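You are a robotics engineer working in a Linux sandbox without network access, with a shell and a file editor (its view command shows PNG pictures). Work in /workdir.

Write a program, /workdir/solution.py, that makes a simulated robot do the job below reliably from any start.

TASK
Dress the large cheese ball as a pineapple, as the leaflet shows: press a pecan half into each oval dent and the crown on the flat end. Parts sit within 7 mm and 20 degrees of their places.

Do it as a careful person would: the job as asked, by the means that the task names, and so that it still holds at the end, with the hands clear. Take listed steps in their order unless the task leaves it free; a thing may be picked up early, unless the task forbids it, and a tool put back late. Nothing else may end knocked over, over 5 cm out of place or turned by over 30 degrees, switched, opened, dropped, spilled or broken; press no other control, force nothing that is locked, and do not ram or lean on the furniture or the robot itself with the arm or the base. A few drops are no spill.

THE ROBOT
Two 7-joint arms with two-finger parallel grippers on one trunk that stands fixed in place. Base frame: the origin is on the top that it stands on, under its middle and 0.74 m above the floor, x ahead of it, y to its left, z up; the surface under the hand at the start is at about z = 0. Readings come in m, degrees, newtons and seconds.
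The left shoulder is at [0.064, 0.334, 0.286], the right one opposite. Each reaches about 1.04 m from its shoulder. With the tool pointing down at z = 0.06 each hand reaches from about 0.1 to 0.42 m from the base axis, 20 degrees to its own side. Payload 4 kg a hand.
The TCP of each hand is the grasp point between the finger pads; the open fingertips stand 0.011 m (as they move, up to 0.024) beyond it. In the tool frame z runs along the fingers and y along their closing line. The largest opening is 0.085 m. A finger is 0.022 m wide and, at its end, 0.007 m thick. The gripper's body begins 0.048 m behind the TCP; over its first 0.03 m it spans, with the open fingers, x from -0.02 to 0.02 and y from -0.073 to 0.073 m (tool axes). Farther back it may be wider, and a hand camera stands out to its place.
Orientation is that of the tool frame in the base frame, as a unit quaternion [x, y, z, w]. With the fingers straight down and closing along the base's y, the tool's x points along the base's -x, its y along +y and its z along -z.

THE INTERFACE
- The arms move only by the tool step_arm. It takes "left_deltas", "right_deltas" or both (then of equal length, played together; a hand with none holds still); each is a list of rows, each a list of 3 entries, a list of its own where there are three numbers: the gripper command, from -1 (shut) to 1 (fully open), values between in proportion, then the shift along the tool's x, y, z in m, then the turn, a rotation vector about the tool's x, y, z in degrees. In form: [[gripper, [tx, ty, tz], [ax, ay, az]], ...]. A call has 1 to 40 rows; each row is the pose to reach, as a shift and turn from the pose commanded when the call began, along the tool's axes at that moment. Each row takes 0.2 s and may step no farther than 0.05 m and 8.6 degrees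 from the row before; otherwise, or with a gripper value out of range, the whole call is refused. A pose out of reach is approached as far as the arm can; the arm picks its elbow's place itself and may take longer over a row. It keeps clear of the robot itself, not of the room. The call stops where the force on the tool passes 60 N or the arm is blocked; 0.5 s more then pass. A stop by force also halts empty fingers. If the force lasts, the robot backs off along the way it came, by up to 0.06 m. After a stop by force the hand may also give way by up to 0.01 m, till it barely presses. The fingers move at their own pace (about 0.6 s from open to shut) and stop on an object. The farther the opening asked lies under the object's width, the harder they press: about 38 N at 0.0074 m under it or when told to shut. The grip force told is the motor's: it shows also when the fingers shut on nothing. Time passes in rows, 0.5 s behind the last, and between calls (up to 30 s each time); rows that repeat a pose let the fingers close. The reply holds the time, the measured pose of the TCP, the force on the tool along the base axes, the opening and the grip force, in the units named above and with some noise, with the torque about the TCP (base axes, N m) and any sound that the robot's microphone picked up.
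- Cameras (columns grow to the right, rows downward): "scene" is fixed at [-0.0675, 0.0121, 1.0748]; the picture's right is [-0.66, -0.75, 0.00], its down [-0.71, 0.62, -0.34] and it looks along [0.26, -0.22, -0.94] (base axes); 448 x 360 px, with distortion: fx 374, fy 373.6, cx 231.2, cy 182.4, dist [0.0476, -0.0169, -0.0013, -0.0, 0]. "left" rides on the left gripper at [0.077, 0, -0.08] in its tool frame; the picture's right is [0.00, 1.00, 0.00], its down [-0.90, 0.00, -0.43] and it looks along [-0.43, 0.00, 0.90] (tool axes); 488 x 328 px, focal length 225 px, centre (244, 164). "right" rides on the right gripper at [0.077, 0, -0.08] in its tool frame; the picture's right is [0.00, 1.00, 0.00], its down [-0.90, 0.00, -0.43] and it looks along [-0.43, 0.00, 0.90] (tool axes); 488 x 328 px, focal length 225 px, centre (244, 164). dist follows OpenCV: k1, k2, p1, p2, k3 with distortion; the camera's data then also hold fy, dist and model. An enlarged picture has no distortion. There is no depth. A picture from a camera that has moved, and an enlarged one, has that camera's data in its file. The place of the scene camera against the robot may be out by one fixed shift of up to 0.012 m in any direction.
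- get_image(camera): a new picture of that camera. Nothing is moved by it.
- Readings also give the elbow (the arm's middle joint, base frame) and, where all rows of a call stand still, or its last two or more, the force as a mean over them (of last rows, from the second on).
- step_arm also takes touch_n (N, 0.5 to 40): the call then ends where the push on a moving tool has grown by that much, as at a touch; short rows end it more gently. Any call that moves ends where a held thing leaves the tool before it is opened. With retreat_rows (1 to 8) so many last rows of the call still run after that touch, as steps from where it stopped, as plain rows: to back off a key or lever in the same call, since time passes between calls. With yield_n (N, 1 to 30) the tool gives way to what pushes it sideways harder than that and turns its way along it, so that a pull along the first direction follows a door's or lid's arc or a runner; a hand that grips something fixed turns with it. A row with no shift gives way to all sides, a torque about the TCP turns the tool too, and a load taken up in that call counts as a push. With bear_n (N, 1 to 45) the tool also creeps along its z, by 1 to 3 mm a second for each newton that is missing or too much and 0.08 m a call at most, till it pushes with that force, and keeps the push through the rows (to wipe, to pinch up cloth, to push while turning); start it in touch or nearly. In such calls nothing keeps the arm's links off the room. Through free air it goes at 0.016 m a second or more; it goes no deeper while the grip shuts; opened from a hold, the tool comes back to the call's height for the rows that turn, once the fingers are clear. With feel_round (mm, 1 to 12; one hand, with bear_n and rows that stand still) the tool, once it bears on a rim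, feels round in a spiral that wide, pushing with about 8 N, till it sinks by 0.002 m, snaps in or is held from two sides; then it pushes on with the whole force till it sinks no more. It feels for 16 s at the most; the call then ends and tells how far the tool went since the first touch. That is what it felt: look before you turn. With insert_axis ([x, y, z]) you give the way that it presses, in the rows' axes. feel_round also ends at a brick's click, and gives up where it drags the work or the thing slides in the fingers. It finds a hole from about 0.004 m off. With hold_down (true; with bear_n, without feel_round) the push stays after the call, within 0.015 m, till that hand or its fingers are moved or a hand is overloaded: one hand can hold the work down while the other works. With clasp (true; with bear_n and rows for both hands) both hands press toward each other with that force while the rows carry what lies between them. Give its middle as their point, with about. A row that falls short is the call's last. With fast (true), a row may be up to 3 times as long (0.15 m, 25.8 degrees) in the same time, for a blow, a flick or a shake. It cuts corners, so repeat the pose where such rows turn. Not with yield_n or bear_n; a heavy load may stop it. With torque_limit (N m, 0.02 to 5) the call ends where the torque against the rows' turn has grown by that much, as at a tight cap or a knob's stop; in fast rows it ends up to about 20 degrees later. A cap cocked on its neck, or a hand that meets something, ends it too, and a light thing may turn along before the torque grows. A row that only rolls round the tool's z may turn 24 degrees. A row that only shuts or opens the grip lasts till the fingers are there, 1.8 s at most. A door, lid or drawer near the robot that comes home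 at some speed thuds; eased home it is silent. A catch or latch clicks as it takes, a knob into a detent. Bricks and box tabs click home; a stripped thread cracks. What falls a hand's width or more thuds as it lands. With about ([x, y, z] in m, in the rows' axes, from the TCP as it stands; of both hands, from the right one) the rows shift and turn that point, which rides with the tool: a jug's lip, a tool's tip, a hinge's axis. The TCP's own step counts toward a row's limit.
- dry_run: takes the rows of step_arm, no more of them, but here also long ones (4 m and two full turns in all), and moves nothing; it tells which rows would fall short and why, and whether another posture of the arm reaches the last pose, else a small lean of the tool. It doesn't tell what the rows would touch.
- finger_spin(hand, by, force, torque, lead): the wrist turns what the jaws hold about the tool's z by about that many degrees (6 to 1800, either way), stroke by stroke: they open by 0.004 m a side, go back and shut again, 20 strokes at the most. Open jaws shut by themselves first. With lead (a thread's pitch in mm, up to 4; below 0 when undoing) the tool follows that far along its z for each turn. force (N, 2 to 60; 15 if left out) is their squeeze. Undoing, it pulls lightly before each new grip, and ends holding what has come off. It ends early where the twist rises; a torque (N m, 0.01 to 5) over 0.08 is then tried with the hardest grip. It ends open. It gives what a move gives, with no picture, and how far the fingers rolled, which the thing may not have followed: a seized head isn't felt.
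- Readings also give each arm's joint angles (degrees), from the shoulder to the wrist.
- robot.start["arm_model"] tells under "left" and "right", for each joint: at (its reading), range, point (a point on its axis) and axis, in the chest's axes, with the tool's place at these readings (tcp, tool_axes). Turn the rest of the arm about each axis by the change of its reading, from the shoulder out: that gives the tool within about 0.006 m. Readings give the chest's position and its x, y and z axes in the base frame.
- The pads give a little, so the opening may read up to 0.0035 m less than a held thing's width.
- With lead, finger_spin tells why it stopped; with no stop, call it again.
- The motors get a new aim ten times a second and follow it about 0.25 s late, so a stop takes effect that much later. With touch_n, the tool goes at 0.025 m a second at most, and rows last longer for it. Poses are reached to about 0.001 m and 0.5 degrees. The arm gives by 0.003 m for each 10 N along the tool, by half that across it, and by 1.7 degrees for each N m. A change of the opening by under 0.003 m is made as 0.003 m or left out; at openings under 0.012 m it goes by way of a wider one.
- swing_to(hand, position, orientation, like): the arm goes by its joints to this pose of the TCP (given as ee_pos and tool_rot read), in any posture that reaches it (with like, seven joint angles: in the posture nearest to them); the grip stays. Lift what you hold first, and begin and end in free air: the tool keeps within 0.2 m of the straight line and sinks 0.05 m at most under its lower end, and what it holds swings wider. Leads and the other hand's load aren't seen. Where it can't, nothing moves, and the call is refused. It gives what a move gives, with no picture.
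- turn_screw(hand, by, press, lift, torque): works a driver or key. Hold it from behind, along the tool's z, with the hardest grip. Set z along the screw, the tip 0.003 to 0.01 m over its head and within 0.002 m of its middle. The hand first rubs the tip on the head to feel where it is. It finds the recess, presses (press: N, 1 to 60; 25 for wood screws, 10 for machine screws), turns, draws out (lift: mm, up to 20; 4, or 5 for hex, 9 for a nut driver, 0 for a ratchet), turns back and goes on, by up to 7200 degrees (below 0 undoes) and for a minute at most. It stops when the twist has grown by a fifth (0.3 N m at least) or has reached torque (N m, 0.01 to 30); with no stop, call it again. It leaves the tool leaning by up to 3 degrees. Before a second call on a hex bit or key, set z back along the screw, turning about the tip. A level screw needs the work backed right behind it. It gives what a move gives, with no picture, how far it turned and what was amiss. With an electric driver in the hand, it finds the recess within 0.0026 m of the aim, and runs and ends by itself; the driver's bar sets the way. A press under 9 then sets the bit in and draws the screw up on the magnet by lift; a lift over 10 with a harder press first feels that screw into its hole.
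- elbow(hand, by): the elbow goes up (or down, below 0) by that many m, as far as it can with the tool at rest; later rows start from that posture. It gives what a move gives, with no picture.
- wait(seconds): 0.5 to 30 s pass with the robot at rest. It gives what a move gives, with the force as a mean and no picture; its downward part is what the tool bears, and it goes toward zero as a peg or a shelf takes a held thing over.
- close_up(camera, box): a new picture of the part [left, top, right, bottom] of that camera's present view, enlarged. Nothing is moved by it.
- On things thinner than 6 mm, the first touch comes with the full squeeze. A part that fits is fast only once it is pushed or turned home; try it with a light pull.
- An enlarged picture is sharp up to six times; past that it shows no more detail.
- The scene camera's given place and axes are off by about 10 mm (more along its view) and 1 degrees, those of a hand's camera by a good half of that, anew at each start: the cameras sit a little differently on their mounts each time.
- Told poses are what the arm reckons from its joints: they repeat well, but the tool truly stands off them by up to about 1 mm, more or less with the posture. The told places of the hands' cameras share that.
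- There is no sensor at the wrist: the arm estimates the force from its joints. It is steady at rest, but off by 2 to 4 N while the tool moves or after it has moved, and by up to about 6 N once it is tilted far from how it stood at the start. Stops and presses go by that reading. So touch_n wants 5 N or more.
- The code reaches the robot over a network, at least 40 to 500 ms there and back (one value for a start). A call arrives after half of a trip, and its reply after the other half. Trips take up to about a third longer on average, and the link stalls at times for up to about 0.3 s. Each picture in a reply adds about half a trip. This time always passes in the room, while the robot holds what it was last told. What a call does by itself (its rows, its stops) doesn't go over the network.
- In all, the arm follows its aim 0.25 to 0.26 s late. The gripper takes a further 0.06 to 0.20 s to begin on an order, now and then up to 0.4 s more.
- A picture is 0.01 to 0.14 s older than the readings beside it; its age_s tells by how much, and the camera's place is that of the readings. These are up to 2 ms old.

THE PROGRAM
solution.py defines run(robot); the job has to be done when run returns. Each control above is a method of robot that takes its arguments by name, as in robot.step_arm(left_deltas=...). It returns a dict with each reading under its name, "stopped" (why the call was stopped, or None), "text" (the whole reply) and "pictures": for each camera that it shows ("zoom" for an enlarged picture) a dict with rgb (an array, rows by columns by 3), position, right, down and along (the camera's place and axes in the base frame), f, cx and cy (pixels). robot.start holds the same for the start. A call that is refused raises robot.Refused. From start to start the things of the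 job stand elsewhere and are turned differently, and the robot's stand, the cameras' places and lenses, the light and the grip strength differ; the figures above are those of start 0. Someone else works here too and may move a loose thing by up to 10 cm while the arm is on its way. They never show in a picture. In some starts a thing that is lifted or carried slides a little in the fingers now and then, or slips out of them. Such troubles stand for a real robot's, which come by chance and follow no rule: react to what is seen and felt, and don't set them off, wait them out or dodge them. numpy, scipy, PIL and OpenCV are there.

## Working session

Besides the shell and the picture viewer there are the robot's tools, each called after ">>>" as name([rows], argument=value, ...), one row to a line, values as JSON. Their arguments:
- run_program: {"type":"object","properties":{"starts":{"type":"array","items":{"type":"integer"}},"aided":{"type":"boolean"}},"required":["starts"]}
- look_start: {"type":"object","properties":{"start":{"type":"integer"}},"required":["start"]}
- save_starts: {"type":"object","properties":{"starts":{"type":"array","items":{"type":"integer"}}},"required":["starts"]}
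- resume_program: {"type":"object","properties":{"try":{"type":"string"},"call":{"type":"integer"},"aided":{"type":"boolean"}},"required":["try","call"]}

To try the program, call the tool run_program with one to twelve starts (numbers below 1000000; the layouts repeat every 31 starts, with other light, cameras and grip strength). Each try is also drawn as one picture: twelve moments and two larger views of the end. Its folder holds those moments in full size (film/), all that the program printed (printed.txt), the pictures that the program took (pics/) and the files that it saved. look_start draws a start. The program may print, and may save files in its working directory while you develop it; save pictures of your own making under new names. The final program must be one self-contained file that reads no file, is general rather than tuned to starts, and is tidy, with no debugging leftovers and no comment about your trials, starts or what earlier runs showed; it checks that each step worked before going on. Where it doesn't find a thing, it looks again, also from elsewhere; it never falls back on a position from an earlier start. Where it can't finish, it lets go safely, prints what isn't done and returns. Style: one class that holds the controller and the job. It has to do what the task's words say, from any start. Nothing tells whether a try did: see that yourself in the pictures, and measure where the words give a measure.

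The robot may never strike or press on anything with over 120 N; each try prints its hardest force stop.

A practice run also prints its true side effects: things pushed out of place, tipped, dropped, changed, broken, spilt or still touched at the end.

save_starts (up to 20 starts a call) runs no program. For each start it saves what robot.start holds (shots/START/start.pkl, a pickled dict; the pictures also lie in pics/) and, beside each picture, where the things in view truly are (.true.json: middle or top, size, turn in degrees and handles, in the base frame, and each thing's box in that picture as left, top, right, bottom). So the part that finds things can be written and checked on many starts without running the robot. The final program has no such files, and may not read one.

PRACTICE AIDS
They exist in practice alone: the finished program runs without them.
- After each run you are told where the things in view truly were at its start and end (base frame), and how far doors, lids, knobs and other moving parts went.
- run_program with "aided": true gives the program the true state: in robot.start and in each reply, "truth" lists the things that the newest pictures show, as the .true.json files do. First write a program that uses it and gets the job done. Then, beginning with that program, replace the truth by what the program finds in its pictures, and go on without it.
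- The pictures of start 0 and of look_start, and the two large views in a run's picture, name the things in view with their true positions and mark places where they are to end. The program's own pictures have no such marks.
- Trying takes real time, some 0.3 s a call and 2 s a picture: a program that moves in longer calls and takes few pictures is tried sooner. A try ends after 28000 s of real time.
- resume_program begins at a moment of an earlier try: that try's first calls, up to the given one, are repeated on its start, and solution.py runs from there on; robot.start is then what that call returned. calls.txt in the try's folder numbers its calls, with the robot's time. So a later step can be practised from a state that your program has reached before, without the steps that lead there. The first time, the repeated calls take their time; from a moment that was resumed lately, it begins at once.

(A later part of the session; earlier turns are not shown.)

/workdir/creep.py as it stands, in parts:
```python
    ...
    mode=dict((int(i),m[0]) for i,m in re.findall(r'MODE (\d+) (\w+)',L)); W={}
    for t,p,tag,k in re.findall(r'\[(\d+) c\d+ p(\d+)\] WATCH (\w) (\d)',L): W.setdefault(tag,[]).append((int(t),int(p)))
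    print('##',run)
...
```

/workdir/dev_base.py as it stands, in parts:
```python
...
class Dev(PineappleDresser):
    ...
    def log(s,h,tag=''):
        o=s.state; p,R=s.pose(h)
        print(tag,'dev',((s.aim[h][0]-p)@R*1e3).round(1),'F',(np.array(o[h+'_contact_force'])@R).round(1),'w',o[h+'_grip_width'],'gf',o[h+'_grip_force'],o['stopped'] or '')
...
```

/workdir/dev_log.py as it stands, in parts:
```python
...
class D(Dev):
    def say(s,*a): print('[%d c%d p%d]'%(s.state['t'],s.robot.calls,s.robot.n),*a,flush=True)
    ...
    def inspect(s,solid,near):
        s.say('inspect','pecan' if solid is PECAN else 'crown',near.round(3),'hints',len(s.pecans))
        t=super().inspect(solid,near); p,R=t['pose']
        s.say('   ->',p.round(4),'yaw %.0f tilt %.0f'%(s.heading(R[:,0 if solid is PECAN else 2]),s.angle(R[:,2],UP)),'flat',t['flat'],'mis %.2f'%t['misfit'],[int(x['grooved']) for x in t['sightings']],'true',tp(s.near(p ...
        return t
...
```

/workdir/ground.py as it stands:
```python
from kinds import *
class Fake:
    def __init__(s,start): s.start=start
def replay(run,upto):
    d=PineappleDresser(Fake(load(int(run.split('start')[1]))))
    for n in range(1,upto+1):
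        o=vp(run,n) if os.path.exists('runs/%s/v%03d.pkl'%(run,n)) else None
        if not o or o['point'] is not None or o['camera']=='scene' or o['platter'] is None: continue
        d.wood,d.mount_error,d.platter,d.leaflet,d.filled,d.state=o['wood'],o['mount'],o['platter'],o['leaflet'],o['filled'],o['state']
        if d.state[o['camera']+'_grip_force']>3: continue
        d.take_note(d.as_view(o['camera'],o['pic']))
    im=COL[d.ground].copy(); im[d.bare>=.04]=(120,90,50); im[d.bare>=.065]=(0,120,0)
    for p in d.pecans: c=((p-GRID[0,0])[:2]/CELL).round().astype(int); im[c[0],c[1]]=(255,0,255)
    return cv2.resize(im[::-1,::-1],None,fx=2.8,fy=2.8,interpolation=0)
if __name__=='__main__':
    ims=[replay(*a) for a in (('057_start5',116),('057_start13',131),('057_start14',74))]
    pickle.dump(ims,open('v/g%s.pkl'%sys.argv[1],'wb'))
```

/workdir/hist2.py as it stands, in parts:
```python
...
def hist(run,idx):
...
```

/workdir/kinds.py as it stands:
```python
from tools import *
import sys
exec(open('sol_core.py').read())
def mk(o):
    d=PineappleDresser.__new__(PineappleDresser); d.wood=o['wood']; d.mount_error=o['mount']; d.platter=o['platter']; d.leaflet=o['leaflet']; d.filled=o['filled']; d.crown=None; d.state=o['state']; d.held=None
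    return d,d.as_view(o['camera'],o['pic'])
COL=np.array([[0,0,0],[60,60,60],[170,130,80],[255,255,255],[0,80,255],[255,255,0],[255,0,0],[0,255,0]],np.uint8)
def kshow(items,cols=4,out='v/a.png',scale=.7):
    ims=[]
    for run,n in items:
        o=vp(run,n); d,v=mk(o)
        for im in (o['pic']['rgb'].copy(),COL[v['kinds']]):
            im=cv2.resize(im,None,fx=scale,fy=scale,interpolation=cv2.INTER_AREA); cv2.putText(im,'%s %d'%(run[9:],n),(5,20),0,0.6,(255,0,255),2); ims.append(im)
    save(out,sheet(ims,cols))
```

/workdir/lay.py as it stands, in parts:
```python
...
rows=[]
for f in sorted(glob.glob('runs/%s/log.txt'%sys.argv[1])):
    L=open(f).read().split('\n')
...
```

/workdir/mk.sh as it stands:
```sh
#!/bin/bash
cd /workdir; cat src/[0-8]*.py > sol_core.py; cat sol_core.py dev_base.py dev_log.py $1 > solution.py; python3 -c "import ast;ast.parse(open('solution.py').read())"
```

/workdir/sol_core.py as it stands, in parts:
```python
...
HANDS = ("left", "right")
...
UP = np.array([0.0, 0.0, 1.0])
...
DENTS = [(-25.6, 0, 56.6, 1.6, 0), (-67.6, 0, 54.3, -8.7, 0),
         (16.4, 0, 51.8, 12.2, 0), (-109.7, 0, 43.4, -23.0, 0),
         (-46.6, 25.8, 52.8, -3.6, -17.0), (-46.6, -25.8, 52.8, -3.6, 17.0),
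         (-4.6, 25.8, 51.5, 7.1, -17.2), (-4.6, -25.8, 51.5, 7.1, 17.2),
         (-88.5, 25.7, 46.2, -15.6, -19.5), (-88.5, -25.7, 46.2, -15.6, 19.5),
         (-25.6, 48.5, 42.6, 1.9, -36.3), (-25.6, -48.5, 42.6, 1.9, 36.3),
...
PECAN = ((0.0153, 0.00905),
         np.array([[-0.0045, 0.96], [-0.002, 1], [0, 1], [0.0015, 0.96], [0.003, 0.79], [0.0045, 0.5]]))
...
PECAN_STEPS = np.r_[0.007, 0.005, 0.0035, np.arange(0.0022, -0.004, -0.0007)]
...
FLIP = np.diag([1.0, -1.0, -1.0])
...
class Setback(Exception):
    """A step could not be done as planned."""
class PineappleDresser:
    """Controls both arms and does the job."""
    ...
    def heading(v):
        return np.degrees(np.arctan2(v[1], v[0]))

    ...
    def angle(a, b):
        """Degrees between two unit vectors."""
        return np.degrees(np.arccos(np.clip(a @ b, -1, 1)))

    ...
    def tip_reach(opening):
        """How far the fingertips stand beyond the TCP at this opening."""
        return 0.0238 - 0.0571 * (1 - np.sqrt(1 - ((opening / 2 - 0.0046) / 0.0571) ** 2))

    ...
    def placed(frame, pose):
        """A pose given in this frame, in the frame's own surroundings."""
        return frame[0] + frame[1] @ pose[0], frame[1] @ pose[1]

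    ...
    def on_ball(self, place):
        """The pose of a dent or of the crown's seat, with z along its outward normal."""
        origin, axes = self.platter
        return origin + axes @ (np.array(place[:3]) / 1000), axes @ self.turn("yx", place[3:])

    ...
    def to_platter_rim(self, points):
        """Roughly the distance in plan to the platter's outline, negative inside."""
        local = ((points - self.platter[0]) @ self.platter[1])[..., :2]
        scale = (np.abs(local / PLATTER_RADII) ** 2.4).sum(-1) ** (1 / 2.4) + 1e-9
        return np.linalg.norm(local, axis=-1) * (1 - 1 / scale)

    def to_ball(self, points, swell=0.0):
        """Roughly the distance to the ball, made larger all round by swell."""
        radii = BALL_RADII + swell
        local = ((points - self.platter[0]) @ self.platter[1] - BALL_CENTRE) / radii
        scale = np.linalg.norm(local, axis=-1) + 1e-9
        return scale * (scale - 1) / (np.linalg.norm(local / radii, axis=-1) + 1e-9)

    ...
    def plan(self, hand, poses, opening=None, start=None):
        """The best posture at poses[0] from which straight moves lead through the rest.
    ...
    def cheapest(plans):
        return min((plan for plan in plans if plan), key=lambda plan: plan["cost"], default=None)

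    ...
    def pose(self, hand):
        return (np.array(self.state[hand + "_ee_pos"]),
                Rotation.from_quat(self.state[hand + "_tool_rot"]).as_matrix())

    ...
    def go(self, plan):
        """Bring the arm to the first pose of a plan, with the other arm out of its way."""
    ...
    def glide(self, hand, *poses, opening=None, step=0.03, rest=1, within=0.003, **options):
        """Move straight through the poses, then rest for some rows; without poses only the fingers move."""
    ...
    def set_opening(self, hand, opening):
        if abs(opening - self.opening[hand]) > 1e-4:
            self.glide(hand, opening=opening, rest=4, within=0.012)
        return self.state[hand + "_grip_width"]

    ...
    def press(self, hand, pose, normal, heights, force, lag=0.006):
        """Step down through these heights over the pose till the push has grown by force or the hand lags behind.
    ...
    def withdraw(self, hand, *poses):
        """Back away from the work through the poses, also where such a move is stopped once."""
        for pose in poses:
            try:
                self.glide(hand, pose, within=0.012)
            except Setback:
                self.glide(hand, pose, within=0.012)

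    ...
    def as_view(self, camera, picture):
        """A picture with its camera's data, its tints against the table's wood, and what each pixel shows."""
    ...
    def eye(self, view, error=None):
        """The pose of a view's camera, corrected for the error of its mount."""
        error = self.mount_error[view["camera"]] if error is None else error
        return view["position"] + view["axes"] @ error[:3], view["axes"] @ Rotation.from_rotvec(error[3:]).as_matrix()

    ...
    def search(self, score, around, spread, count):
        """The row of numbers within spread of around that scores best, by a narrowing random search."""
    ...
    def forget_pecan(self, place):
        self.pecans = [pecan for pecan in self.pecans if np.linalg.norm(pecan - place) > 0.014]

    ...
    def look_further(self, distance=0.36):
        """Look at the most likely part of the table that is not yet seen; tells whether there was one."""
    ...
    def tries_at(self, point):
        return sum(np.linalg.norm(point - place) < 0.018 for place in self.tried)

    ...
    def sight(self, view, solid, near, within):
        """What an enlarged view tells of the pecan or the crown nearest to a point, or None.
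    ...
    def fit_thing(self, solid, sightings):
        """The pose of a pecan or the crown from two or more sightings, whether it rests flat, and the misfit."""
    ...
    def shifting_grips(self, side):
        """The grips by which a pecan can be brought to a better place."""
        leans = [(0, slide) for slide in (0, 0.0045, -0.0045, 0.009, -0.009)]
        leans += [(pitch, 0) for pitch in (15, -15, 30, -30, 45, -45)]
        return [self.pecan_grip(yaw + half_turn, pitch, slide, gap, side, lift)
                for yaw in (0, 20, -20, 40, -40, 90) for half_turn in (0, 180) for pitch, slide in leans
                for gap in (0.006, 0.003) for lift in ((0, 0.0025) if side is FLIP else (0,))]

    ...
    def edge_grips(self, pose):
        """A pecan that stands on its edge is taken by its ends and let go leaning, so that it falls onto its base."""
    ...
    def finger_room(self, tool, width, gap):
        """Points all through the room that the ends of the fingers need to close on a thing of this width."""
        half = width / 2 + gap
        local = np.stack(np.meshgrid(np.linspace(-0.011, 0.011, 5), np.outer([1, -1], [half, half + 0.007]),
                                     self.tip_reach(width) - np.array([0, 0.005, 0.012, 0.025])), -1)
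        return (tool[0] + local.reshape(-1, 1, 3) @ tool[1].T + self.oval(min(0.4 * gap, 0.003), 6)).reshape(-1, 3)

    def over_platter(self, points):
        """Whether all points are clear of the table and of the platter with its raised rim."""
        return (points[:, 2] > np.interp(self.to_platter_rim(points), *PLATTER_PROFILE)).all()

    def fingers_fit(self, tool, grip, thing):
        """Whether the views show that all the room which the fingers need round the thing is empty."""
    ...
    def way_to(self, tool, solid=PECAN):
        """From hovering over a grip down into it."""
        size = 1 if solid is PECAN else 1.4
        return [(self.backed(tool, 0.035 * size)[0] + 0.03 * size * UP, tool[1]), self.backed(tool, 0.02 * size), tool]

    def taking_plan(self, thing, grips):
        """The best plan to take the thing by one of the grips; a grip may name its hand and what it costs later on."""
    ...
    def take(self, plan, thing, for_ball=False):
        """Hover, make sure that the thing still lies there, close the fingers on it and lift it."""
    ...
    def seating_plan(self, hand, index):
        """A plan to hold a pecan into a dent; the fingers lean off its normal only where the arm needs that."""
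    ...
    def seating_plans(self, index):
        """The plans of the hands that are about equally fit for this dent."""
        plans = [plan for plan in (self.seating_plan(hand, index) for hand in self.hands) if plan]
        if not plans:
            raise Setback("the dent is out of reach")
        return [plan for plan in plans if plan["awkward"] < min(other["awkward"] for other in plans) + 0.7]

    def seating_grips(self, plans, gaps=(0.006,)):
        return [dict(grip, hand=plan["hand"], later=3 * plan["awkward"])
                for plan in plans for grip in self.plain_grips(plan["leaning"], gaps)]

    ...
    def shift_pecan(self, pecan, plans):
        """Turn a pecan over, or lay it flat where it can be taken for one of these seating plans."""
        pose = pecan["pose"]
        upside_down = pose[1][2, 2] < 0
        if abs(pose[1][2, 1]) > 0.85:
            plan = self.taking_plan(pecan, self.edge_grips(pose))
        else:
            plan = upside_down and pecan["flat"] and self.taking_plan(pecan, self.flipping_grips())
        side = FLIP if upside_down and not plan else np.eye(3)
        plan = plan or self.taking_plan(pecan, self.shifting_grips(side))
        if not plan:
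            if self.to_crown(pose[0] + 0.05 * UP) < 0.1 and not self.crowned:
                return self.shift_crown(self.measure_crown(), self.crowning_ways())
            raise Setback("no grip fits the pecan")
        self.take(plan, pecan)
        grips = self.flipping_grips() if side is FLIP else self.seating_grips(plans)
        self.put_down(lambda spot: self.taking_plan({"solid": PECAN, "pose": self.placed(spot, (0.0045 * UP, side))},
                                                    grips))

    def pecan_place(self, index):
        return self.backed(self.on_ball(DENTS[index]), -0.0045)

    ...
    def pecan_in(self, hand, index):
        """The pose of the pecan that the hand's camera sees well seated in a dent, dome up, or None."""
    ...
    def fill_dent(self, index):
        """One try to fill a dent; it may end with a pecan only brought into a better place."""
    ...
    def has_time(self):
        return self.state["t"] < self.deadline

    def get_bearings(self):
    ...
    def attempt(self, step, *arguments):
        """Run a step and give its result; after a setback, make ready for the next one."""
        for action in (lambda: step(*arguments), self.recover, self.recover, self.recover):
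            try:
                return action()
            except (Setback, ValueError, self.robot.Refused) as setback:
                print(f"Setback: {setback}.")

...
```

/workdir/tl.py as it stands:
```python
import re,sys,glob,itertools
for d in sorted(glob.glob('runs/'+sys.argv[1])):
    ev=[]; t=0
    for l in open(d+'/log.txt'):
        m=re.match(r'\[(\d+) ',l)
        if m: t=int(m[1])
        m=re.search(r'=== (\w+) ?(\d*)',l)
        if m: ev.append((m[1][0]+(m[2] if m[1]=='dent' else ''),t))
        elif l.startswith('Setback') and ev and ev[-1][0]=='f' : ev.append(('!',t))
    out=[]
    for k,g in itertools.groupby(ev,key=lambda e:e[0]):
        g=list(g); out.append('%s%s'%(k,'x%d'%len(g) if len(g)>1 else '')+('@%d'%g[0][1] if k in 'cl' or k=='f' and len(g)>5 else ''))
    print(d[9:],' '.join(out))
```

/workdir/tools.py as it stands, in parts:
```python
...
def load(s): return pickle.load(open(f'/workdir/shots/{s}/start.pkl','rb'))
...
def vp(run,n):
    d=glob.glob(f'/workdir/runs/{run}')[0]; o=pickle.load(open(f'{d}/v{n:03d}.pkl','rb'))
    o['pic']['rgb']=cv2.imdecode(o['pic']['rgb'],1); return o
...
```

View /workdir/v/a.png

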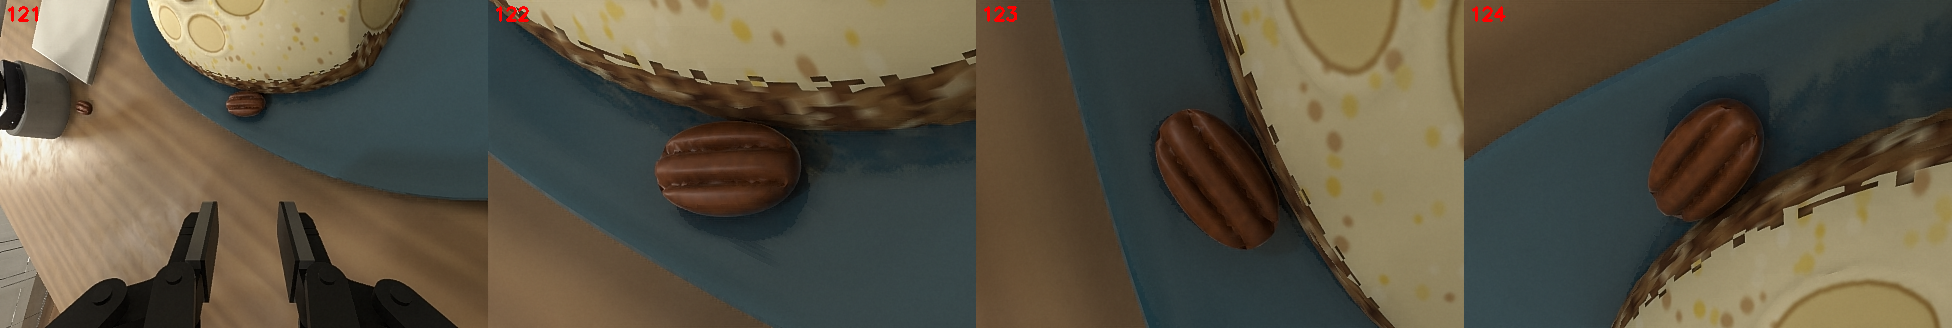

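```bash
cd /workdir; cat src/[0-8]*.py > sol_core.py; cat > trough.py <<'E'
from kinds import *
from ground import Fake
import re,collections
def setup(run,ns):
    d=PineappleDresser(Fake(load(int(run.split('start')[1]))))
    V=[]
    for n in ns:
        o=vp(run,n); d.wood,d.mount_error,d.platter,d.leaflet,d.filled,d.state=o['wood'],o['mount'],o['platter'],o['leaflet'],o['filled'],o['state']
        V.append(d.as_view(o['camera'],o['pic']))
    d.calibrated=True
    return d,V
def cases(run):
    L=open('runs/%s/log.txt'%run).read().split('\n'); out=[]
    for i,l in enumerate(L):
        if 'no grip fits the pecan' in l:
            j=i-1
            while '->' not in L[j]: j-=1
            k=j
            while 'inspect' not in L[k]: k-=1
            a=int(re.search(r' p(\d+)\]',L[k])[1]); b=int(re.search(r' p(\d+)\]',L[j])[1])
            out.append((a+1,b,L[j]))
    return out
def refit(d,V,line):
    near=np.array([float(x) for x in re.search(r'-> \[(.*?)\]',line)[1].split()])
    S=[s for s in (d.sight(v,PECAN,near,.02) for v in V[1:]) if s]
    return dict(d.fit_thing(PECAN,S),views=V)
def why(d,thing,grips):
    c=collections.Counter()
    for g in grips:
        tool=d.placed(thing['pose'],g['pose']); pts=d.finger_room(tool,g['width'],g['gap']); closed=d.finger_room(tool,g['width'],0)
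        a=d.over_platter(np.r_[pts,closed]); b=d.to_ball(pts).min()>=.003; f=d.fingers_fit(tool,g,thing)
        p=a and b and any(d.plan(h,d.way_to(tool),g['width']+2*g['gap']) for h in HANDS)
        c[('plat' if not a else '')+('ball' if not b else '')+('view' if a and b and not f else '')+('plan' if a and b and not p else '')]+=1
    return dict(c)
if __name__=='__main__':
  for run in sorted(os.path.basename(x) for x in glob.glob('runs/060_*')):
    seen=[]
    for a,b,line in cases(run):
        near=np.array([float(x) for x in re.search(r'-> \[(.*?)\]',line)[1].split()])
        if any(np.linalg.norm(near-s)<.004 for s in seen): continue
        seen.append(near)
        d,V=setup(run,range(a,b+1)); t=refit(d,V,line); p,R=t['pose']; loc=(p-d.platter[0])@d.platter[1]
        side=FLIP if R[2,2]<0 else np.eye(3)
        print(run,a,b,(loc*1e3).round(1),'yaw %.0f tilt %.0f'%(d.heading(d.platter[1].T@R[:,0]),d.angle(R[:,2],UP)),'flat',t['flat'],line.split('true')[1],why(d,t,d.edge_grips(t['pose']) if abs(R[2,1])>.85 else d.shifting_grips(side)))
E
time python3 trough.py
```

```text
060_start10 121 124 [  3.1 -77.   12.7] yaw -153 tilt 0 flat True  ([0.306, -0.139, 0.013], -22.0, 0) {'platball': 260, 'plat': 4}
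060_start15 429 431 [-97.8  63.1  12.5] yaw -132 tilt 180 flat True  ([0.375, -0.071, 0.017], -45.0, 90) {'platball': 442, 'ball': 86}
060_start15 455 458 [-97.8  64.5  16.8] yaw -133 tilt 90 flat False  ([0.375, -0.071, 0.017], -45.0, 90) {'platball': 12, 'ball': 12}
060_start19 435 437 [-66.2  76.6  12.6] yaw 18 tilt 180 flat True  ([0.446, -0.142, 0.014], 106.0, 164) {'platball': 486, 'plat': 14, 'ball': 22, 'view': 5, 'viewplan': 1}
060_start20 167 170 [-147.7    1.4   20.8] yaw -3 tilt 63 flat False  ([0.33, -0.009, 0.022], -89.0, 56) {'platball': 184, 'ball': 30, 'plat': 50}
060_start24 458 461 [-108.9  -64.    17. ] yaw 151 tilt 82 flat False  ([0.322, -0.095, 0.017], 58.0, 90) {'plat': 8, 'view': 8, 'platball': 4, 'ball': 4}
060_start24 468 471 [-24.1 -87.7  14.1] yaw 177 tilt 153 flat False  ([0.293, -0.177, 0.015], 83.0, 150) {'platball': 488, 'ball': 24, 'plat': 8, 'view': 8}
060_start24 483 485 [-61.9 -77.2  12.4] yaw 169 tilt 180 flat True  ([0.305, -0.14, 0.013], -105.0, 173) {'platball': 470, 'plat': 20, 'ball': 28, 'view': 9, 'viewplan': 1}
060_start24 532 534 [-21.7  80.5  12.7] yaw -176 tilt 180 flat True  ([0.461, -0.191, 0.013], -91.0, 175) {'platball': 476, 'ball': 32, 'plat': 14, 'view': 6}
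060_start24 592 594 [-61.6  76.4  12.6] yaw -167 tilt 180 flat True  ([0.46, -0.151, 0.013], 98.0, 173) {'platball': 476, 'ball': 32, 'plat': 14, 'view': 6}
060_start30 130 132 [46.7 72.  12.5] yaw 149 tilt 0 flat True  ([0.462, -0.253, 0.013], 62.0, 0) {'platball': 214, 'plat': 44, 'ball': 6}
real	0m8.097s
user	0m8.018s
sys	0m0.113s
```

```bash
cd /workdir; cat dev16.py; grep -c "nowhere to park" runs/06[014]_*/log.txt | grep -v ':0'; grep -c "no bare spot" runs/06[014]_*/log.txt| grep -v ':0'; cat runs/060_*/log.txt | grep -v '^\[' | grep -v '^ \|^recover' | cut -c1-90 | sort | uniq -c | sort -rn | head -30; python3 tl.py '060_*'
```

```text
class E(D):
    drop=False; mode=None
    def lay_in(s,hand,index,tool,force):
        if not s.drop: return super().lay_in(hand,index,tool,force)
        n=s.on_ball(DENTS[index])[1][:,2]
        s.glide(hand,(tool[0]+.0025*n,tool[1]),step=.003,rest=3,within=.012); s.held=None
        s.glide(hand,opening=s.state[hand+'_grip_width']+.004,rest=8,within=.012); return True
    def press_home(s,plan,index,pecan):
        if s.mode:
            hand,(hover,_,(_,axes))=plan['hand'],plan['poses']; normal=s.on_ball(DENTS[index])[1][:,2]
            top=pecan[0]+.0045*normal-s.tip_reach(0)*axes[:,2],axes
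            s.set_opening(hand,0)
            if s.mode=='t': s.press(hand,top,normal,np.arange(.005,-.0061,-.001),5,.0035)
            else:
                s.press(hand,top,normal,PECAN_STEPS[1:],2.5,.0016)
                s.glide(hand,(s.aim[hand][0]+.008*normal,axes),step=.001 if s.mode=='u' else .008,rest=1,within=.012)
            s.withdraw(hand,hover); s.set_opening(hand,.03); p=s.pecan_in(hand,index)
            s.say('TAP',s.mode,index,hand,'moved %.1f'%(1e3*np.linalg.norm(p[0]-pecan[0]) if p else 99))
            if not p: raise Setback('tap lost it')
        s.filled.add(index); s.forget_pecan(pecan[0])
    def choose_pecan(s,index,hands):
        s.pecans=[p for p in s.pecans if s.to_platter_rim(p)>0]
        while not s.pecans and s.look_further(): s.pecans=[p for p in s.pecans if s.to_platter_rim(p)>0]
        if not s.pecans: raise Setback('none')
        return min(s.pecans,key=lambda p:s.tries_at(p)+np.linalg.norm(p-s.platter[0]))
    def locate_platter(s): pass
def run(robot):
    so=sys.stdout; sys.stdout=open('log.txt','w'); d=E(robot); d.deadline=1400; rg=np.random.default_rng(int(abs(robot.start['left_ee_pos'][0])*1e4))
    def fill(i):
        d.say('MODE',i,d.drop,d.mode)
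        for _ in range(3):
            if i not in d.filled and d.has_time(): d.attempt(d.fill_dent,i)
        d.attempt(d.holds,None)
    try:
        d.get_bearings(); d.attempt(d.calibrate)
        for i in (1,0): d.drop,d.mode=True,'ux'[rg.integers(2)]; fill(i)
        d.drop,d.mode=False,None
        for i in (7,3,13,11,12,10): fill(i)
        while d.has_time() and d.filled-{0,1}:
            for i in (7,11,13,3,12,10):
                for _ in range(2):
                    if i in d.filled and d.has_time(): d.mode='tux'[rg.integers(3)]; d.attempt(d.firm_up,i)
        d.photo(d.look_at(d.on_ball(BALL_TOP)[0],.2,d.hands))
    except Exception: traceback.print_exc(file=sys.stdout); traceback.print_exc(file=so)
    d.say('end'); sys.stdout.close(); sys.stdout=so
runs/060_start15/log.txt:2
runs/060_start19/log.txt:1
runs/060_start20/log.txt:2
runs/060_start29/log.txt:16
runs/060_start24/log.txt:9
runs/061_start24/log.txt:2
    127 Setback: no grip fits the crown.
     97 Setback: no grip fits the pecan.
     25 Setback: a pecan has left its place.
     16 Setback: nowhere to park the right arm.
     15 Setback: its shape is not seen clearly.
     10 Setback: it slipped out of the fingers.
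      9 Setback: there is no bare spot within reach.
      8 Setback: it is not where it was seen.
      7 Setback: the fingers closed on nothing.
      5 nowhere to park the right arm
      5 Setback: the right hand did not arrive: stopped in row 4 (right hand): the held thing left
      4 Setback: no free way for the left arm.
      3 no free way for the left arm
      3 Setback: no loose pecan is seen.
      3 Setback: it is not under the hand.
      2 swing refused: it found no way there; nothing moved
      2 Not done: no pecan sits in dents [14].
      1 the right hand did not arrive: stopped (right hand): the held thing left the tool; the com
      1 the right arm took another posture
      1 it slipped out of the fingers
      1 Setback: the crown is not seen.
      1 Setback: swing refused: it found no way there; nothing moved.
      1 Setback: no pecan shows between the fingers.
      1 Not done: the crown does not sit on the flat end.
      1 Not done: no pecan sits in dents [9].
      1 Not done: no pecan sits in dents [9, 10, 11, 12, 13, 14].
      1 Not done: no pecan sits in dents [13].
start10 d0 d1x4 d2x2 d3 d4x2 d5 d6 d7x6 d8x2 d9x2 d10x3 d11x2 d12x2 d13x7 fx13@2416 cx2@2668 fx13@2764 d13 c@3086 l@3107 d13x2 c@3444 l@3468 d13x3 c@3777 l@3803 d13x4 c@4108 l@4128 d13x3 c@4428 l@4450 d13x4 c@4799 l@4821
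start15 d0x2 d1 d2x3 d3 d4 d5 d6 d7 d8 d9 d10 d11x3 d12x2 d13x2 fx7@1201 ! fx7@1339 d6x2 cx2@1523 fx13@1587 ! f d12 c@1893 l@1920 d12 cx2@1975 fx9@2058 ! fx5 d8 c@2365 l@2386 f d8x5 c@2687 l@2709 d8x3 c@3019 l@3040 d8x6 c@3362 l@3387
start17 d0 d1 d2 d3 d4 d5 d6 d7x2 d8 d9x2 d10 d11x2 d12x2 d13x2 fx14@1046 cx2@1301 fx14@1395 c@1656 l@1684
start19 d0 d1x2 d2 d3 d4 d5x4 d6 d7 d8 d9 d10x2 d11x2 d12x4 d13x2 fx8@1233 ! fx6@1425 d7x2 cx2@1624 fx8@1702 ! fx5 ! f d7 c@2049 l@2070 d7x6 d12 c@2385 l@2408 d12x3 c@2736 l@2764 d12x5 cx3@3080 fx8@3264 ! fx5 d7 cx2@3580 fx13@3673 d12 c@3985 l@4009
start20 d0x3 d1 d2 d3 d4 d5 d6x2 d7 d8x2 d9 d10x2 d11x2 d12 d13x6 fx4 ! fx4 ! fx2 ! fx4 d3 d7x2 d9x2 cx3@2183 fx14@2378 c@2743 l@2781
start22 d0 d1 d2x2 d3x4 d4x2 d5 d6 d7 d8 d9 d10 d11 d12 d13x2 fx8@1439 ! fx6@1667 d7x2 cx2@1944 fx14@2086 c@2489 l@2515
start23 d0 d1 d2 d3x5 d4 d5x3 d6x2 d7x3 d8x2 d9x2 d10x2 d11x2 d12x2 d13x2 fx14@1545 cx12@1847 fx14@2456 cx20@2756 l@3114 cx20@3127 l@3487 cx20@3500 l@3858 cx20@3873 l@4233 cx20@4246 l@4605 cx20@4618 l@4989
start24 d0 d1x4 d2 d3 d4x2 d5 d6 d7 d8 d9x2 d10 d11x7 d12 d13 fx8@1520 ! fx6@1743 d7x4 cx6@2051 fx3 ! f ! fx2 ! fx2 ! f ! f ! f ! f ! f ! f ! cx5@2778 fx3 ! f ! d2x6 c@3473 l@3505 d3x6 d4 c@3828 l@3855 d4x10 cx6@4169 l@4275 d4 d5x3 d6x2 c@4587 l@4615 d6x3 d7x4 c@4936 l@4963
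start27 d0 d1 d2x4 d3 d4 d5 d6x3 d7 d8 d9 d10x3 d11 d12x2 d13x2 fx14@1228 cx2@1526 fx14@1606 c@1882 l@1902
start28 d0 d1 d2x2 d3 d4 d5x2 d6 d7x2 d8 d9 d10 d11 d12 d13x2 fx14@1266 cx2@1608 fx14@1716 c@2064 l@2102
start29 d0 d1x2 d2 d3 d4x2 d5 d6 d7x15 d8 d9 d10 d11x8 d12x2 d13 fx13@1338 d7x2 cx12@1685 fx8@2339 ! fx6@2501 c@2584 l@2611
start30 d0 d1 d2 d3 d4x2 d5 d6 d7 d8 d9 d10x5 d11x2 d12 d13x15 fx3 ! fx10@2393 cx2@2631 fx12@2735 d2 c@3056 l@3085 d2x2 d13x5 c@3392 l@3419 f d13x7 c@3721 l@3749 f d13x7 c@4053 l@4081 d13x8 c@4384 l@4413 d13x8 c@4713 l@4741
```

```bash
cd /workdir; cat track.py; python3 track.py '060_start19' | cut -c1-400| head -20; python3 track.py '060_start22' | cut -c1-400 | head -20;  python3 track.py '060_start24' | cut -c1-400 | head
```

```text
import pickle,glob,sys,re,numpy as np
from scipy.spatial.transform import Rotation as Ro
import sol_core as S
def dent(b,i):
    R=Ro.from_euler('z',b['yaw'],degrees=True).as_matrix(); d=S.DENTS[i]
    A=R@Ro.from_euler('yx',d[3:],degrees=True).as_matrix()
    return np.r_[b['centre'][:2],0]+R@np.array(d[:3])/1000+.0045*A[:,2],A
def track(run):
    H={i:[] for i in range(14)}; b=None; B=[]
    for f in sorted(glob.glob(run+'/v*.pkl'),key=lambda f:int(re.findall(r'v(\d+)',f)[-1])):
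        p=pickle.load(open(f,'rb')); T=p['truth'] or []
        bb=[t for t in T if t['name']=='large cheese ball']
        if bb: b=bb[0]; B.append((p['state']['t'],b['centre'][:2],b['yaw']))
        if not b: continue
        for t in T:
            if t['name']!='pecan half': continue
            for i in range(14):
                c,A=dent(b,i); e=(t['centre']-c)@A*1e3
                if abs(e[0])<18 and abs(e[1])<13 and abs(e[2])<4: H[i].append((p['state']['t'],int(re.findall(r'v(\d+)',f)[-1]),e[:2],i in p['filled']))
    return H,B
if __name__=='__main__':
  for run in sorted(glob.glob('runs/'+sys.argv[1])):
    H,B=track(run); print('##',run)
    for i in (map(int,sys.argv[2].split(',')) if len(sys.argv)>2 else range(14)):
        out=[];last=None;lt=None
        for t,n,e,f in H[i]:
            if last is None or np.linalg.norm(e-last)>1.9 or t-lt>400: out.append('%d(p%d):%.0f,%.0f'%(t,n,*e)); last=e
            lt=t
        if len(out)>1: print(' ',i,' '.join(out),'last seen',int(lt))
## runs/060_start19
  7 606(p98):-1,0 695(p110):2,-6 741(p116):3,-11 1600(p235):-1,0 1767(p262):2,-5 1853(p274):4,-12 2338(p385):-0,1 2937(p522):3,-7 2940(p523):4,-11 3557(p619):-1,0 last seen 4017
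  10 863(p129):-0,2 867(p131):-1,4 884(p132):-0,2 last seen 4017
  12 1138(p168):0,2 2918(p520):-1,3 2920(p521):-2,5 2937(p522):-2,2 last seen 2956
## runs/060_start22
  7 849(p107):-2,-2 1254(p153):-1,-6 1257(p154):2,-9 1277(p155):3,-11 1917(p250):-4,-2 last seen 2528
  8 945(p118):2,3 949(p119):-0,4 969(p120):2,2 last seen 2528
  9 1042(p129):-3,2 1066(p132):-5,0 1083(p133):-5,3 last seen 2528
  11 1231(p151):-1,-2 1234(p152):-1,-4 1254(p153):-1,-1 1257(p154):-1,-4 1277(p155):-0,-1 last seen 2528
  13 1431(p176):-2,-0 2067(p265):-3,1 last seen 2528
## runs/060_start24
  0 123(p22):-1,0 2424(p291):1,0 last seen 4975
  2 374(p53):-1,0 2019(p252):1,-1 2134(p261):4,-1 2359(p285):6,-0 2424(p291):8,-1 3027(p404):10,-0 3445(p497):-1,0 last seen 4975
  3 446(p62):-1,0 3694(p546):-0,-2 3757(p559):-2,1 4721(p726):-2,-1 4904(p764):-2,2 last seen 4975
  4 529(p76):-1,-0 2359(p285):-1,2 3027(p404):-1,4 3473(p500):-1,6 4327(p663):-1,-1 last seen 4975
  5 611(p85):-0,-1 2424(p291):1,-4 3116(p416):1,-7 4508(p680):-2,0 last seen 4975
  6 695(p94):0,-1 2424(p291):2,1 3199(p431):3,3 4718(p725):-0,-0 last seen 4975
  7 779(p103):0,-1 891(p115):2,-8 952(p125):3,-11 2019(p252):1,1 2342(p284):2,-1 2424(p291):6,-2 2887(p397):9,-8 4904(p764):-2,-0 last seen 4975
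  9 952(p125):-1,1 956(p126):-1,-1 975(p127):-2,1 last seen 2275
```

```bash
cd /workdir; for s in 19 22 24 29 15 20 10; do echo "#### $s"; awk '/=== dent 7/{f=1} /=== dent 8/{if(f)exit} f' runs/060_start$s/log.txt | grep -E "press|lay_in| in 7|take|lifted|Setback" | head -9| cut -c1-190; done
```

```text
#### 19
[568 c396 p95] take left cost 0.0 gap 0.0060 w 0.0181 tilt 0 clear 0.060 
    lifted dev [ 0.3 -0.   0.2] F [1.4 1.6 1. ] w 0.0163 gf 13.2 
[606 c418 p97]    press left True lean 0 F0 2.3 5.6:0.0 3.3:0.4 2.6:-0.5 1.6:-0.8 1.6:-0.7 1.1:0.3 1.2:1.9
[608 c421 p99]    lay_in 7 True [-0.2 -0.4] [ 0.  -0.4] w 0.0201
[612 c425 p100]    in 7 True err [ 1.  -0.6  0. ] yaw 1 mis 0.18 gr 1.000 TRUE err [-1.  0.  0.] yaw -0 tilt -1
[627 c435 p100]    press left True lean 0 F0 0.9 2.9:-0.1 1.9:0.6 0.9:-0.2 0.6:2.7 0.7:3.1 0.7:4.4 0.7:6.8
[630 c438 p101]    in 7 True err [ 1.3 -0.6  0. ] yaw 1 mis 0.17 gr 1.000 TRUE err [-1.  0.  0.] yaw -0 tilt -1
#### 22
[804 c452 p104] take left cost 0.0 gap 0.0060 w 0.0181 tilt 0 clear 0.034 
    lifted dev [-0.1 -0.3  0.3] F [-1.1  0.2 -0.7] w 0.0167 gf 11.0 
[849 c474 p106]    press left True lean 0 F0 1.8 3.8:0.2 1.9:0.7 2.0:1.0 0.7:0.1 -0.1:0.8 -0.1:0.6 -0.1:3.2
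[858 c480 p108]    lay_in 7 False [-1.2 -0.8] [-0.8 -1.8] w 0.0167
[874 c490 p108]    press left True lean 0 F0 0.3 2.5:1.2 1.5:1.0 1.4:0.7 0.3:0.9 -0.6:1.8 -0.5:1.4 -0.6:4.4
[877 c493 p110]    lay_in 7 True [-1.4 -0.7] [-1.7 -0.9] w 0.0211
[882 c497 p111]    in 7 True err [-0.2 -1.4  0. ] yaw -2 mis 0.17 gr 1.000 TRUE err [-2. -1.  0.] yaw -2 tilt -1
[897 c506 p111]    press left True lean 0 F0 1.0 3.9:0.0 2.6:0.2 1.7:0.2 0.9:0.2 0.5:1.5 0.6:3.8 0.4:5.5
[901 c509 p112]    in 7 True err [-0.2 -1.4  0. ] yaw -2 mis 0.18 gr 1.000 TRUE err [-2. -1.  0.] yaw -2 tilt -1
#### 24
[734 c410 p100] take left cost 0.0 gap 0.0060 w 0.0181 tilt 0 clear 0.052 
    lifted dev [-0.4 -0.4  0.4] F [ 0.1 -0.8  0.7] w 0.0164 gf 12.8 
[779 c432 p102]    press left True lean 0 F0 -0.8 4.2:-0.8 2.7:-0.4 1.5:-0.4 1.5:-0.4 0.5:-0.4 -0.2:0.7 -0.1:2.5
[782 c435 p104]    lay_in 7 True [ 0.7 -0.2] [ 0.5 -0.5] w 0.0208
[787 c439 p105]    in 7 True err [-0.3 -0.3  0. ] yaw -0 mis 0.18 gr 1.000 TRUE err [ 0. -0. -1.] yaw -0 tilt -1
[807 c450 p105]    press left True lean 0 F0 0.1 2.3:0.4 1.2:-0.6 0.2:-0.8 -0.0:0.4 -0.1:1.9 -0.1:3.3 -0.1:5.5
[810 c453 p106]    in 7 True err [-0.5 -0.3 -0. ] yaw -0 mis 0.18 gr 1.000 TRUE err [ 0. -0. -1.] yaw -0 tilt -1
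#### 29
[556 c383 p88] take left cost 0.0 gap 0.0060 w 0.0181 tilt 0 clear 0.032 
    lifted dev [-0.3 -0.5 -0.2] F [-0.1  0.6 -0.5] w 0.0168 gf 11.8 
Setback: nowhere to park the right arm.
Setback: nowhere to park the right arm.
Setback: nowhere to park the right arm.
Setback: nowhere to park the right arm.
[634 c443 p116] take left cost 0.0 gap 0.0060 w 0.0181 tilt 0 clear 0.021 
    lifted dev [-0.3  0.4  0.2] F [ 0.  -0.4 -0.6] w 0.0168 gf 13.4 
Setback: nowhere to park the right arm.
#### 15
[636 c420 p96] take left cost 0.0 gap 0.0060 w 0.0181 tilt 0 clear 0.045 
    lifted dev [-0.   0.4 -0. ] F [ 1.6 -0.4 -0.1] w 0.0165 gf 11.1 
[664 c439 p98]    press left True lean 0 F0 -0.7 5.2:0.7 3.3:-0.1 1.8:0.1 1.9:-0.0 0.7:0.5 0.6:2.1 0.7:5.4
[667 c442 p100]    lay_in 7 True [-1.4  0.4] [-1.3  0.4] w 0.0211
[670 c446 p101]    in 7 True err [-0.2  0.2  0. ] yaw 1 mis 0.15 gr 1.000 TRUE err [-1.  1. -0.] yaw -0 tilt -1
[683 c455 p101]    press left True lean 0 F0 0.9 4.0:0.0 2.4:0.0 1.9:0.0 1.4:1.5 1.4:3.1 1.3:4.8 1.3:6.5
[686 c458 p102]    in 7 True err [-0.5 -0.   0. ] yaw 1 mis 0.14 gr 1.000 TRUE err [-1.  1. -0.] yaw -0 tilt -1
#### 20
[777 c448 p99] take left cost 0.0 gap 0.0060 w 0.0181 tilt 0 clear 0.052 
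    lifted dev [ 0.3 -0.2  0.2] F [ 0.3 -0.5 -0.2] w 0.0173 gf 7.0 
[812 c469 p101]    press left True lean 0 F0 0.1 2.5:0.4 1.6:1.2 0.5:1.7 0.5:1.6 -0.4:2.5 -0.2:2.9 -0.2:6.1
[816 c472 p103]    lay_in 7 True [ 1.9 -0.8] [ 1.6 -0.7] w 0.0216
[820 c476 p104]    in 7 True err [ 0.5 -0.6  0. ] yaw 0 mis 0.15 gr 1.000 TRUE err [-0.  1. -0.] yaw -0 tilt -1
[837 c486 p104]    press left True lean 0 F0 0.0 3.0:0.0 1.9:-0.2 0.8:0.3 0.6:2.4 0.6:3.0 0.5:4.7 0.5:6.8
[840 c489 p105]    in 7 True err [-0.  -0.7  0. ] yaw 1 mis 0.17 gr 1.000 TRUE err [-0.  1. -0.] yaw -0 tilt -1
#### 10
[736 c451 p109] take left cost 0.0 gap 0.0060 w 0.0181 tilt 0 clear 0.054 
    lifted dev [-0.2  0.   0.1] F [-1.8  0.9  0.2] w 0.0163 gf 10.9 
Setback: it slipped out of the fingers.
Setback: no grip fits the pecan.
[853 c514 p133] take right cost 0.0 gap 0.0060 w 0.0181 tilt 0 clear 0.027 
    lifted dev [-0.1 -0.4  0.1] F [0.1 0.5 1.3] w 0.0163 gf 10.7 
Setback: it slipped out of the fingers.
[879 c531 p137] take right cost 0.0 gap 0.0060 w 0.0181 tilt 0 clear 0.060 
    lifted dev [ 0.  -0.3  0.1] F [ 1.1 -1.6  0. ] w 0.0163 gf 10.2 
```

```bash
cd /workdir; for s in 17 19 20 22 24 27 28 30; do python3 track.py "064_start$s" | cut -c1-200; grep -E "TAP . (7|3) |lay_in (7|3) " runs/064_start$s/log.txt | head -6 | cut -c1-100; done
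```

```text
## runs/064_start17
[260 c151 p43]    lay_in 7 True [ 1.  -0.1] [ 0.9 -0.4] w 0.0211
[305 c182 p51]    lay_in 3 True [-0.9  0.4] [-0.8  0.3] w 0.0211
[550 c349 p91] TAP u 7 left moved 0.1
[568 c363 p94] TAP u 7 left moved 0.1
[663 c435 p109] TAP x 3 left moved 0.1
[681 c450 p112] TAP x 3 left moved 0.3
## runs/064_start19
  7 220(p37):-1,0 451(p74):-0,-4 last seen 451
  12 446(p72):-1,2 451(p74):-2,4 470(p75):-2,2 last seen 1417
[223 c136 p38]    lay_in 7 True [1.  0.5] [ 0.6 -0. ] w 0.0201
[291 c180 p49]    lay_in 3 True [-0.6 -0.8] [-0.7 -0.9] w 0.0201
[613 c401 p98] TAP t 3 left moved 0.2
[630 c415 p101] TAP u 3 left moved 0.2
[783 c526 p122] TAP u 3 right moved 0.1
[802 c542 p125] TAP t 3 right moved 0.0
## runs/064_start20
  7 303(p44):-1,0 511(p78):1,-3 569(p85):2,-5 730(p106):3,-7 last seen 731
[306 c165 p45]    lay_in 7 True [ 1.1 -0. ] [ 1.4 -0.7] w 0.0205
[352 c196 p53]    lay_in 3 True [0.1 0.6] [ 0.1 -0. ] w 0.0205
## runs/064_start22
  7 221(p36):-2,0 283(p44):-2,-2 287(p45):0,-4 342(p52):1,-6 407(p61):3,-9 last seen 407
[224 c124 p37]    lay_in 7 True [ 1.1 -0.9] [ 0.9 -0.8] w 0.0211
[287 c160 p45]    lay_in 3 True [-2.1  0.1] [-2. -0.] w 0.0211
[668 c392 p98] TAP t 3 left moved 0.1
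[690 c407 p101] TAP t 3 left moved 0.1
[925 c553 p128] TAP t 3 left moved 0.2
[946 c568 p131] TAP t 3 left moved 0.1
## runs/064_start24
[323 c168 p50]    lay_in 7 True [ 0.8 -1.3] [ 0.8 -1.6] w 0.0208
[415 c219 p63]    lay_in 3 True [ 0.2 -0.2] [ 0.2 -0.3] w 0.02
[784 c419 p108] TAP u 7 left moved 0.4
[807 c435 p111] TAP x 7 left moved 0.1
[891 c485 p120] TAP t 3 left moved 0.4
[916 c502 p123] TAP x 3 left moved 0.1
## runs/064_start27
[183 c117 p33]    lay_in 7 True [1.1 0.7] [1.1 0.4] w 0.02
[298 c187 p49]    lay_in 3 True [0.7 0.5] [0.5 0.9] w 0.02
[649 c405 p101] TAP t 7 left moved 0.1
[670 c421 p104] TAP u 7 left moved 0.0
[771 c498 p119] TAP t 3 left moved 0.2
[790 c514 p122] TAP x 3 left moved 0.1
## runs/064_start28
  1 116(p24):-2,-0 417(p57):-2,2 last seen 1416
[300 c154 p44]    lay_in 7 True [-0.6  0.7] [-0.3  0.5] w 0.0211
[420 c214 p58]    lay_in 3 True [ 0.5 -0.4] [ 0.3 -0.3] w 0.0211
[840 c424 p105] TAP t 7 left moved 0.1
[863 c439 p108] TAP u 7 left moved 0.1
[983 c516 p123] TAP t 3 left moved 0.2
[1007 c532 p126] TAP x 3 left moved 0.0
## runs/064_start30
[247 c130 p37]    lay_in 7 True [ 0.8 -1.5] [ 0.7 -1.7] w 0.0204
[300 c162 p45]    lay_in 3 True [-1.3  0.1] [-1.2 -0.1] w 0.0212
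[612 c339 p87] TAP x 7 left moved 0.1
[636 c355 p90] TAP t 7 left moved 0.0
[750 c429 p105] TAP x 3 left moved 0.1
[772 c443 p108] TAP u 3 left moved 0.1
```

```bash
cd /workdir
cat > dev17.py <<'E'
class E(D):
    quiet=True
    def press_home(s,plan,index,pecan):
        s.filled.add(index); s.forget_pecan(pecan[0]); s.last=plan,pecan
    def locate_platter(s): pass
    def confirm(s,hand,thing): return thing['pose'] if 'sightings' not in thing else super().confirm(hand,thing)
    def is_seated(s,pose,index): return np.linalg.norm(pose[0]-s.pecan_place(index)[0])<.012
    def tap(s,plan,index,pecan,mode,hold=0):
        hand,(hover,_,(_,axes))=plan['hand'],plan['poses']; normal=s.on_ball(DENTS[index])[1][:,2]
        top=pecan[0]+.0045*normal-s.tip_reach(0)*axes[:,2],axes
        s.set_opening(hand,0); F0=np.array(s.state[hand+'_contact_force'])
        if mode=='t': s.press(hand,top,normal,np.arange(.005,-.0061,-.001),5,.0035)
        elif mode=='h': s.press(hand,top,normal,np.arange(.005,-.0091,-.001),11,.005)
        else: s.press(hand,top,normal,PECAN_STEPS[1:],2.5,.0016)
        s.say('      F',((s.state[hand+'_contact_force']-F0)@s.on_ball(DENTS[index])[1]).round(1))
        if hold: s.glide(hand,rest=hold,within=.012)
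        if mode!='t': s.glide(hand,(s.aim[hand][0]+.008*normal,axes),step=.001 if mode=='u' else .002,rest=1,within=.012)
        s.withdraw(hand,hover); s.set_opening(hand,.03)
    def creep(s,hand,i):
        plan=s.seating_plan(hand,s.wake) or s.cheapest(s.seating_plans(s.wake)); hand=plan['hand']; s.set_opening(hand,.03); s.go(plan)
        p0=s.pecan_in(hand,s.wake); a=s.pecan_in(hand,i)
        s.tap(plan,s.wake,p0 or s.pecan_place(s.wake),'x',15); b=s.pecan_in(hand,i)
        return 1e3*np.linalg.norm(a[0]-b[0]) if a and b else 99
    def lift(s,hand,i):
        plan=s.seating_plan(hand,i); s.go(plan); p=s.pecan_in(hand,i); s.filled.discard(i)
        if not p: raise Setback('gone')
        thing={'solid':PECAN,'pose':p}; plan=s.taking_plan(thing,s.seating_grips([plan],(.0035,)))
        if not plan: raise Setback('no regrip')
        s.take(plan,thing,True)
    def cycle(s,i,rg):
        if i not in s.filled:
            s.fill_dent(i)
        if i not in s.filled: return
        plan,pecan=s.last; hand=plan['hand']; hist=[]
        first='-tuh'[rg.choice(4,p=[.4,.2,.25,.15])]
        if first!='-': s.tap(plan,i,pecan,first)
        c=s.creep(hand,i); hist.append('%s:%.1f'%(first,c))
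        try:
            while .7<c<50 and len(hist)<3:
                mode='tuh'[rg.integers(3)]; plan=s.seating_plan(hand,i); s.go(plan); p=s.pecan_in(hand,i)
                if not p: break
                s.tap(plan,i,p,mode); c=s.creep(hand,i); hist.append('%s:%.1f'%(mode,c))
        finally: s.say('CYCLE',i,hand,*hist)
        s.lift(hand,i)
    def choose_pecan(s,index,hands):
        s.pecans=[p for p in s.pecans if s.to_platter_rim(p)>0]
        while not s.pecans and s.look_further(): s.pecans=[p for p in s.pecans if s.to_platter_rim(p)>0]
        if not s.pecans: raise Setback('none')
        return min(s.pecans,key=lambda p:s.tries_at(p)+np.linalg.norm(p-s.platter[0]))
def run(robot):
    so=sys.stdout; sys.stdout=open('log.txt','w'); d=E(robot); d.deadline=850; rg=np.random.default_rng(int(robot.start['pictures']['left']['rgb'].sum()))
    try:
        d.get_bearings(); d.attempt(d.calibrate); d.wake=0
        for _ in range(4):
            if 0 not in d.filled: d.attempt(d.fill_dent,0)
        while d.has_time():
            d.attempt(d.cycle,7,rg); d.filled.discard(7)
    except Exception: traceback.print_exc(file=sys.stdout); traceback.print_exc(file=so)
    d.say('end'); sys.stdout.close(); sys.stdout=so
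E
./mk.sh dev17.py
```

```text
(no output)
```

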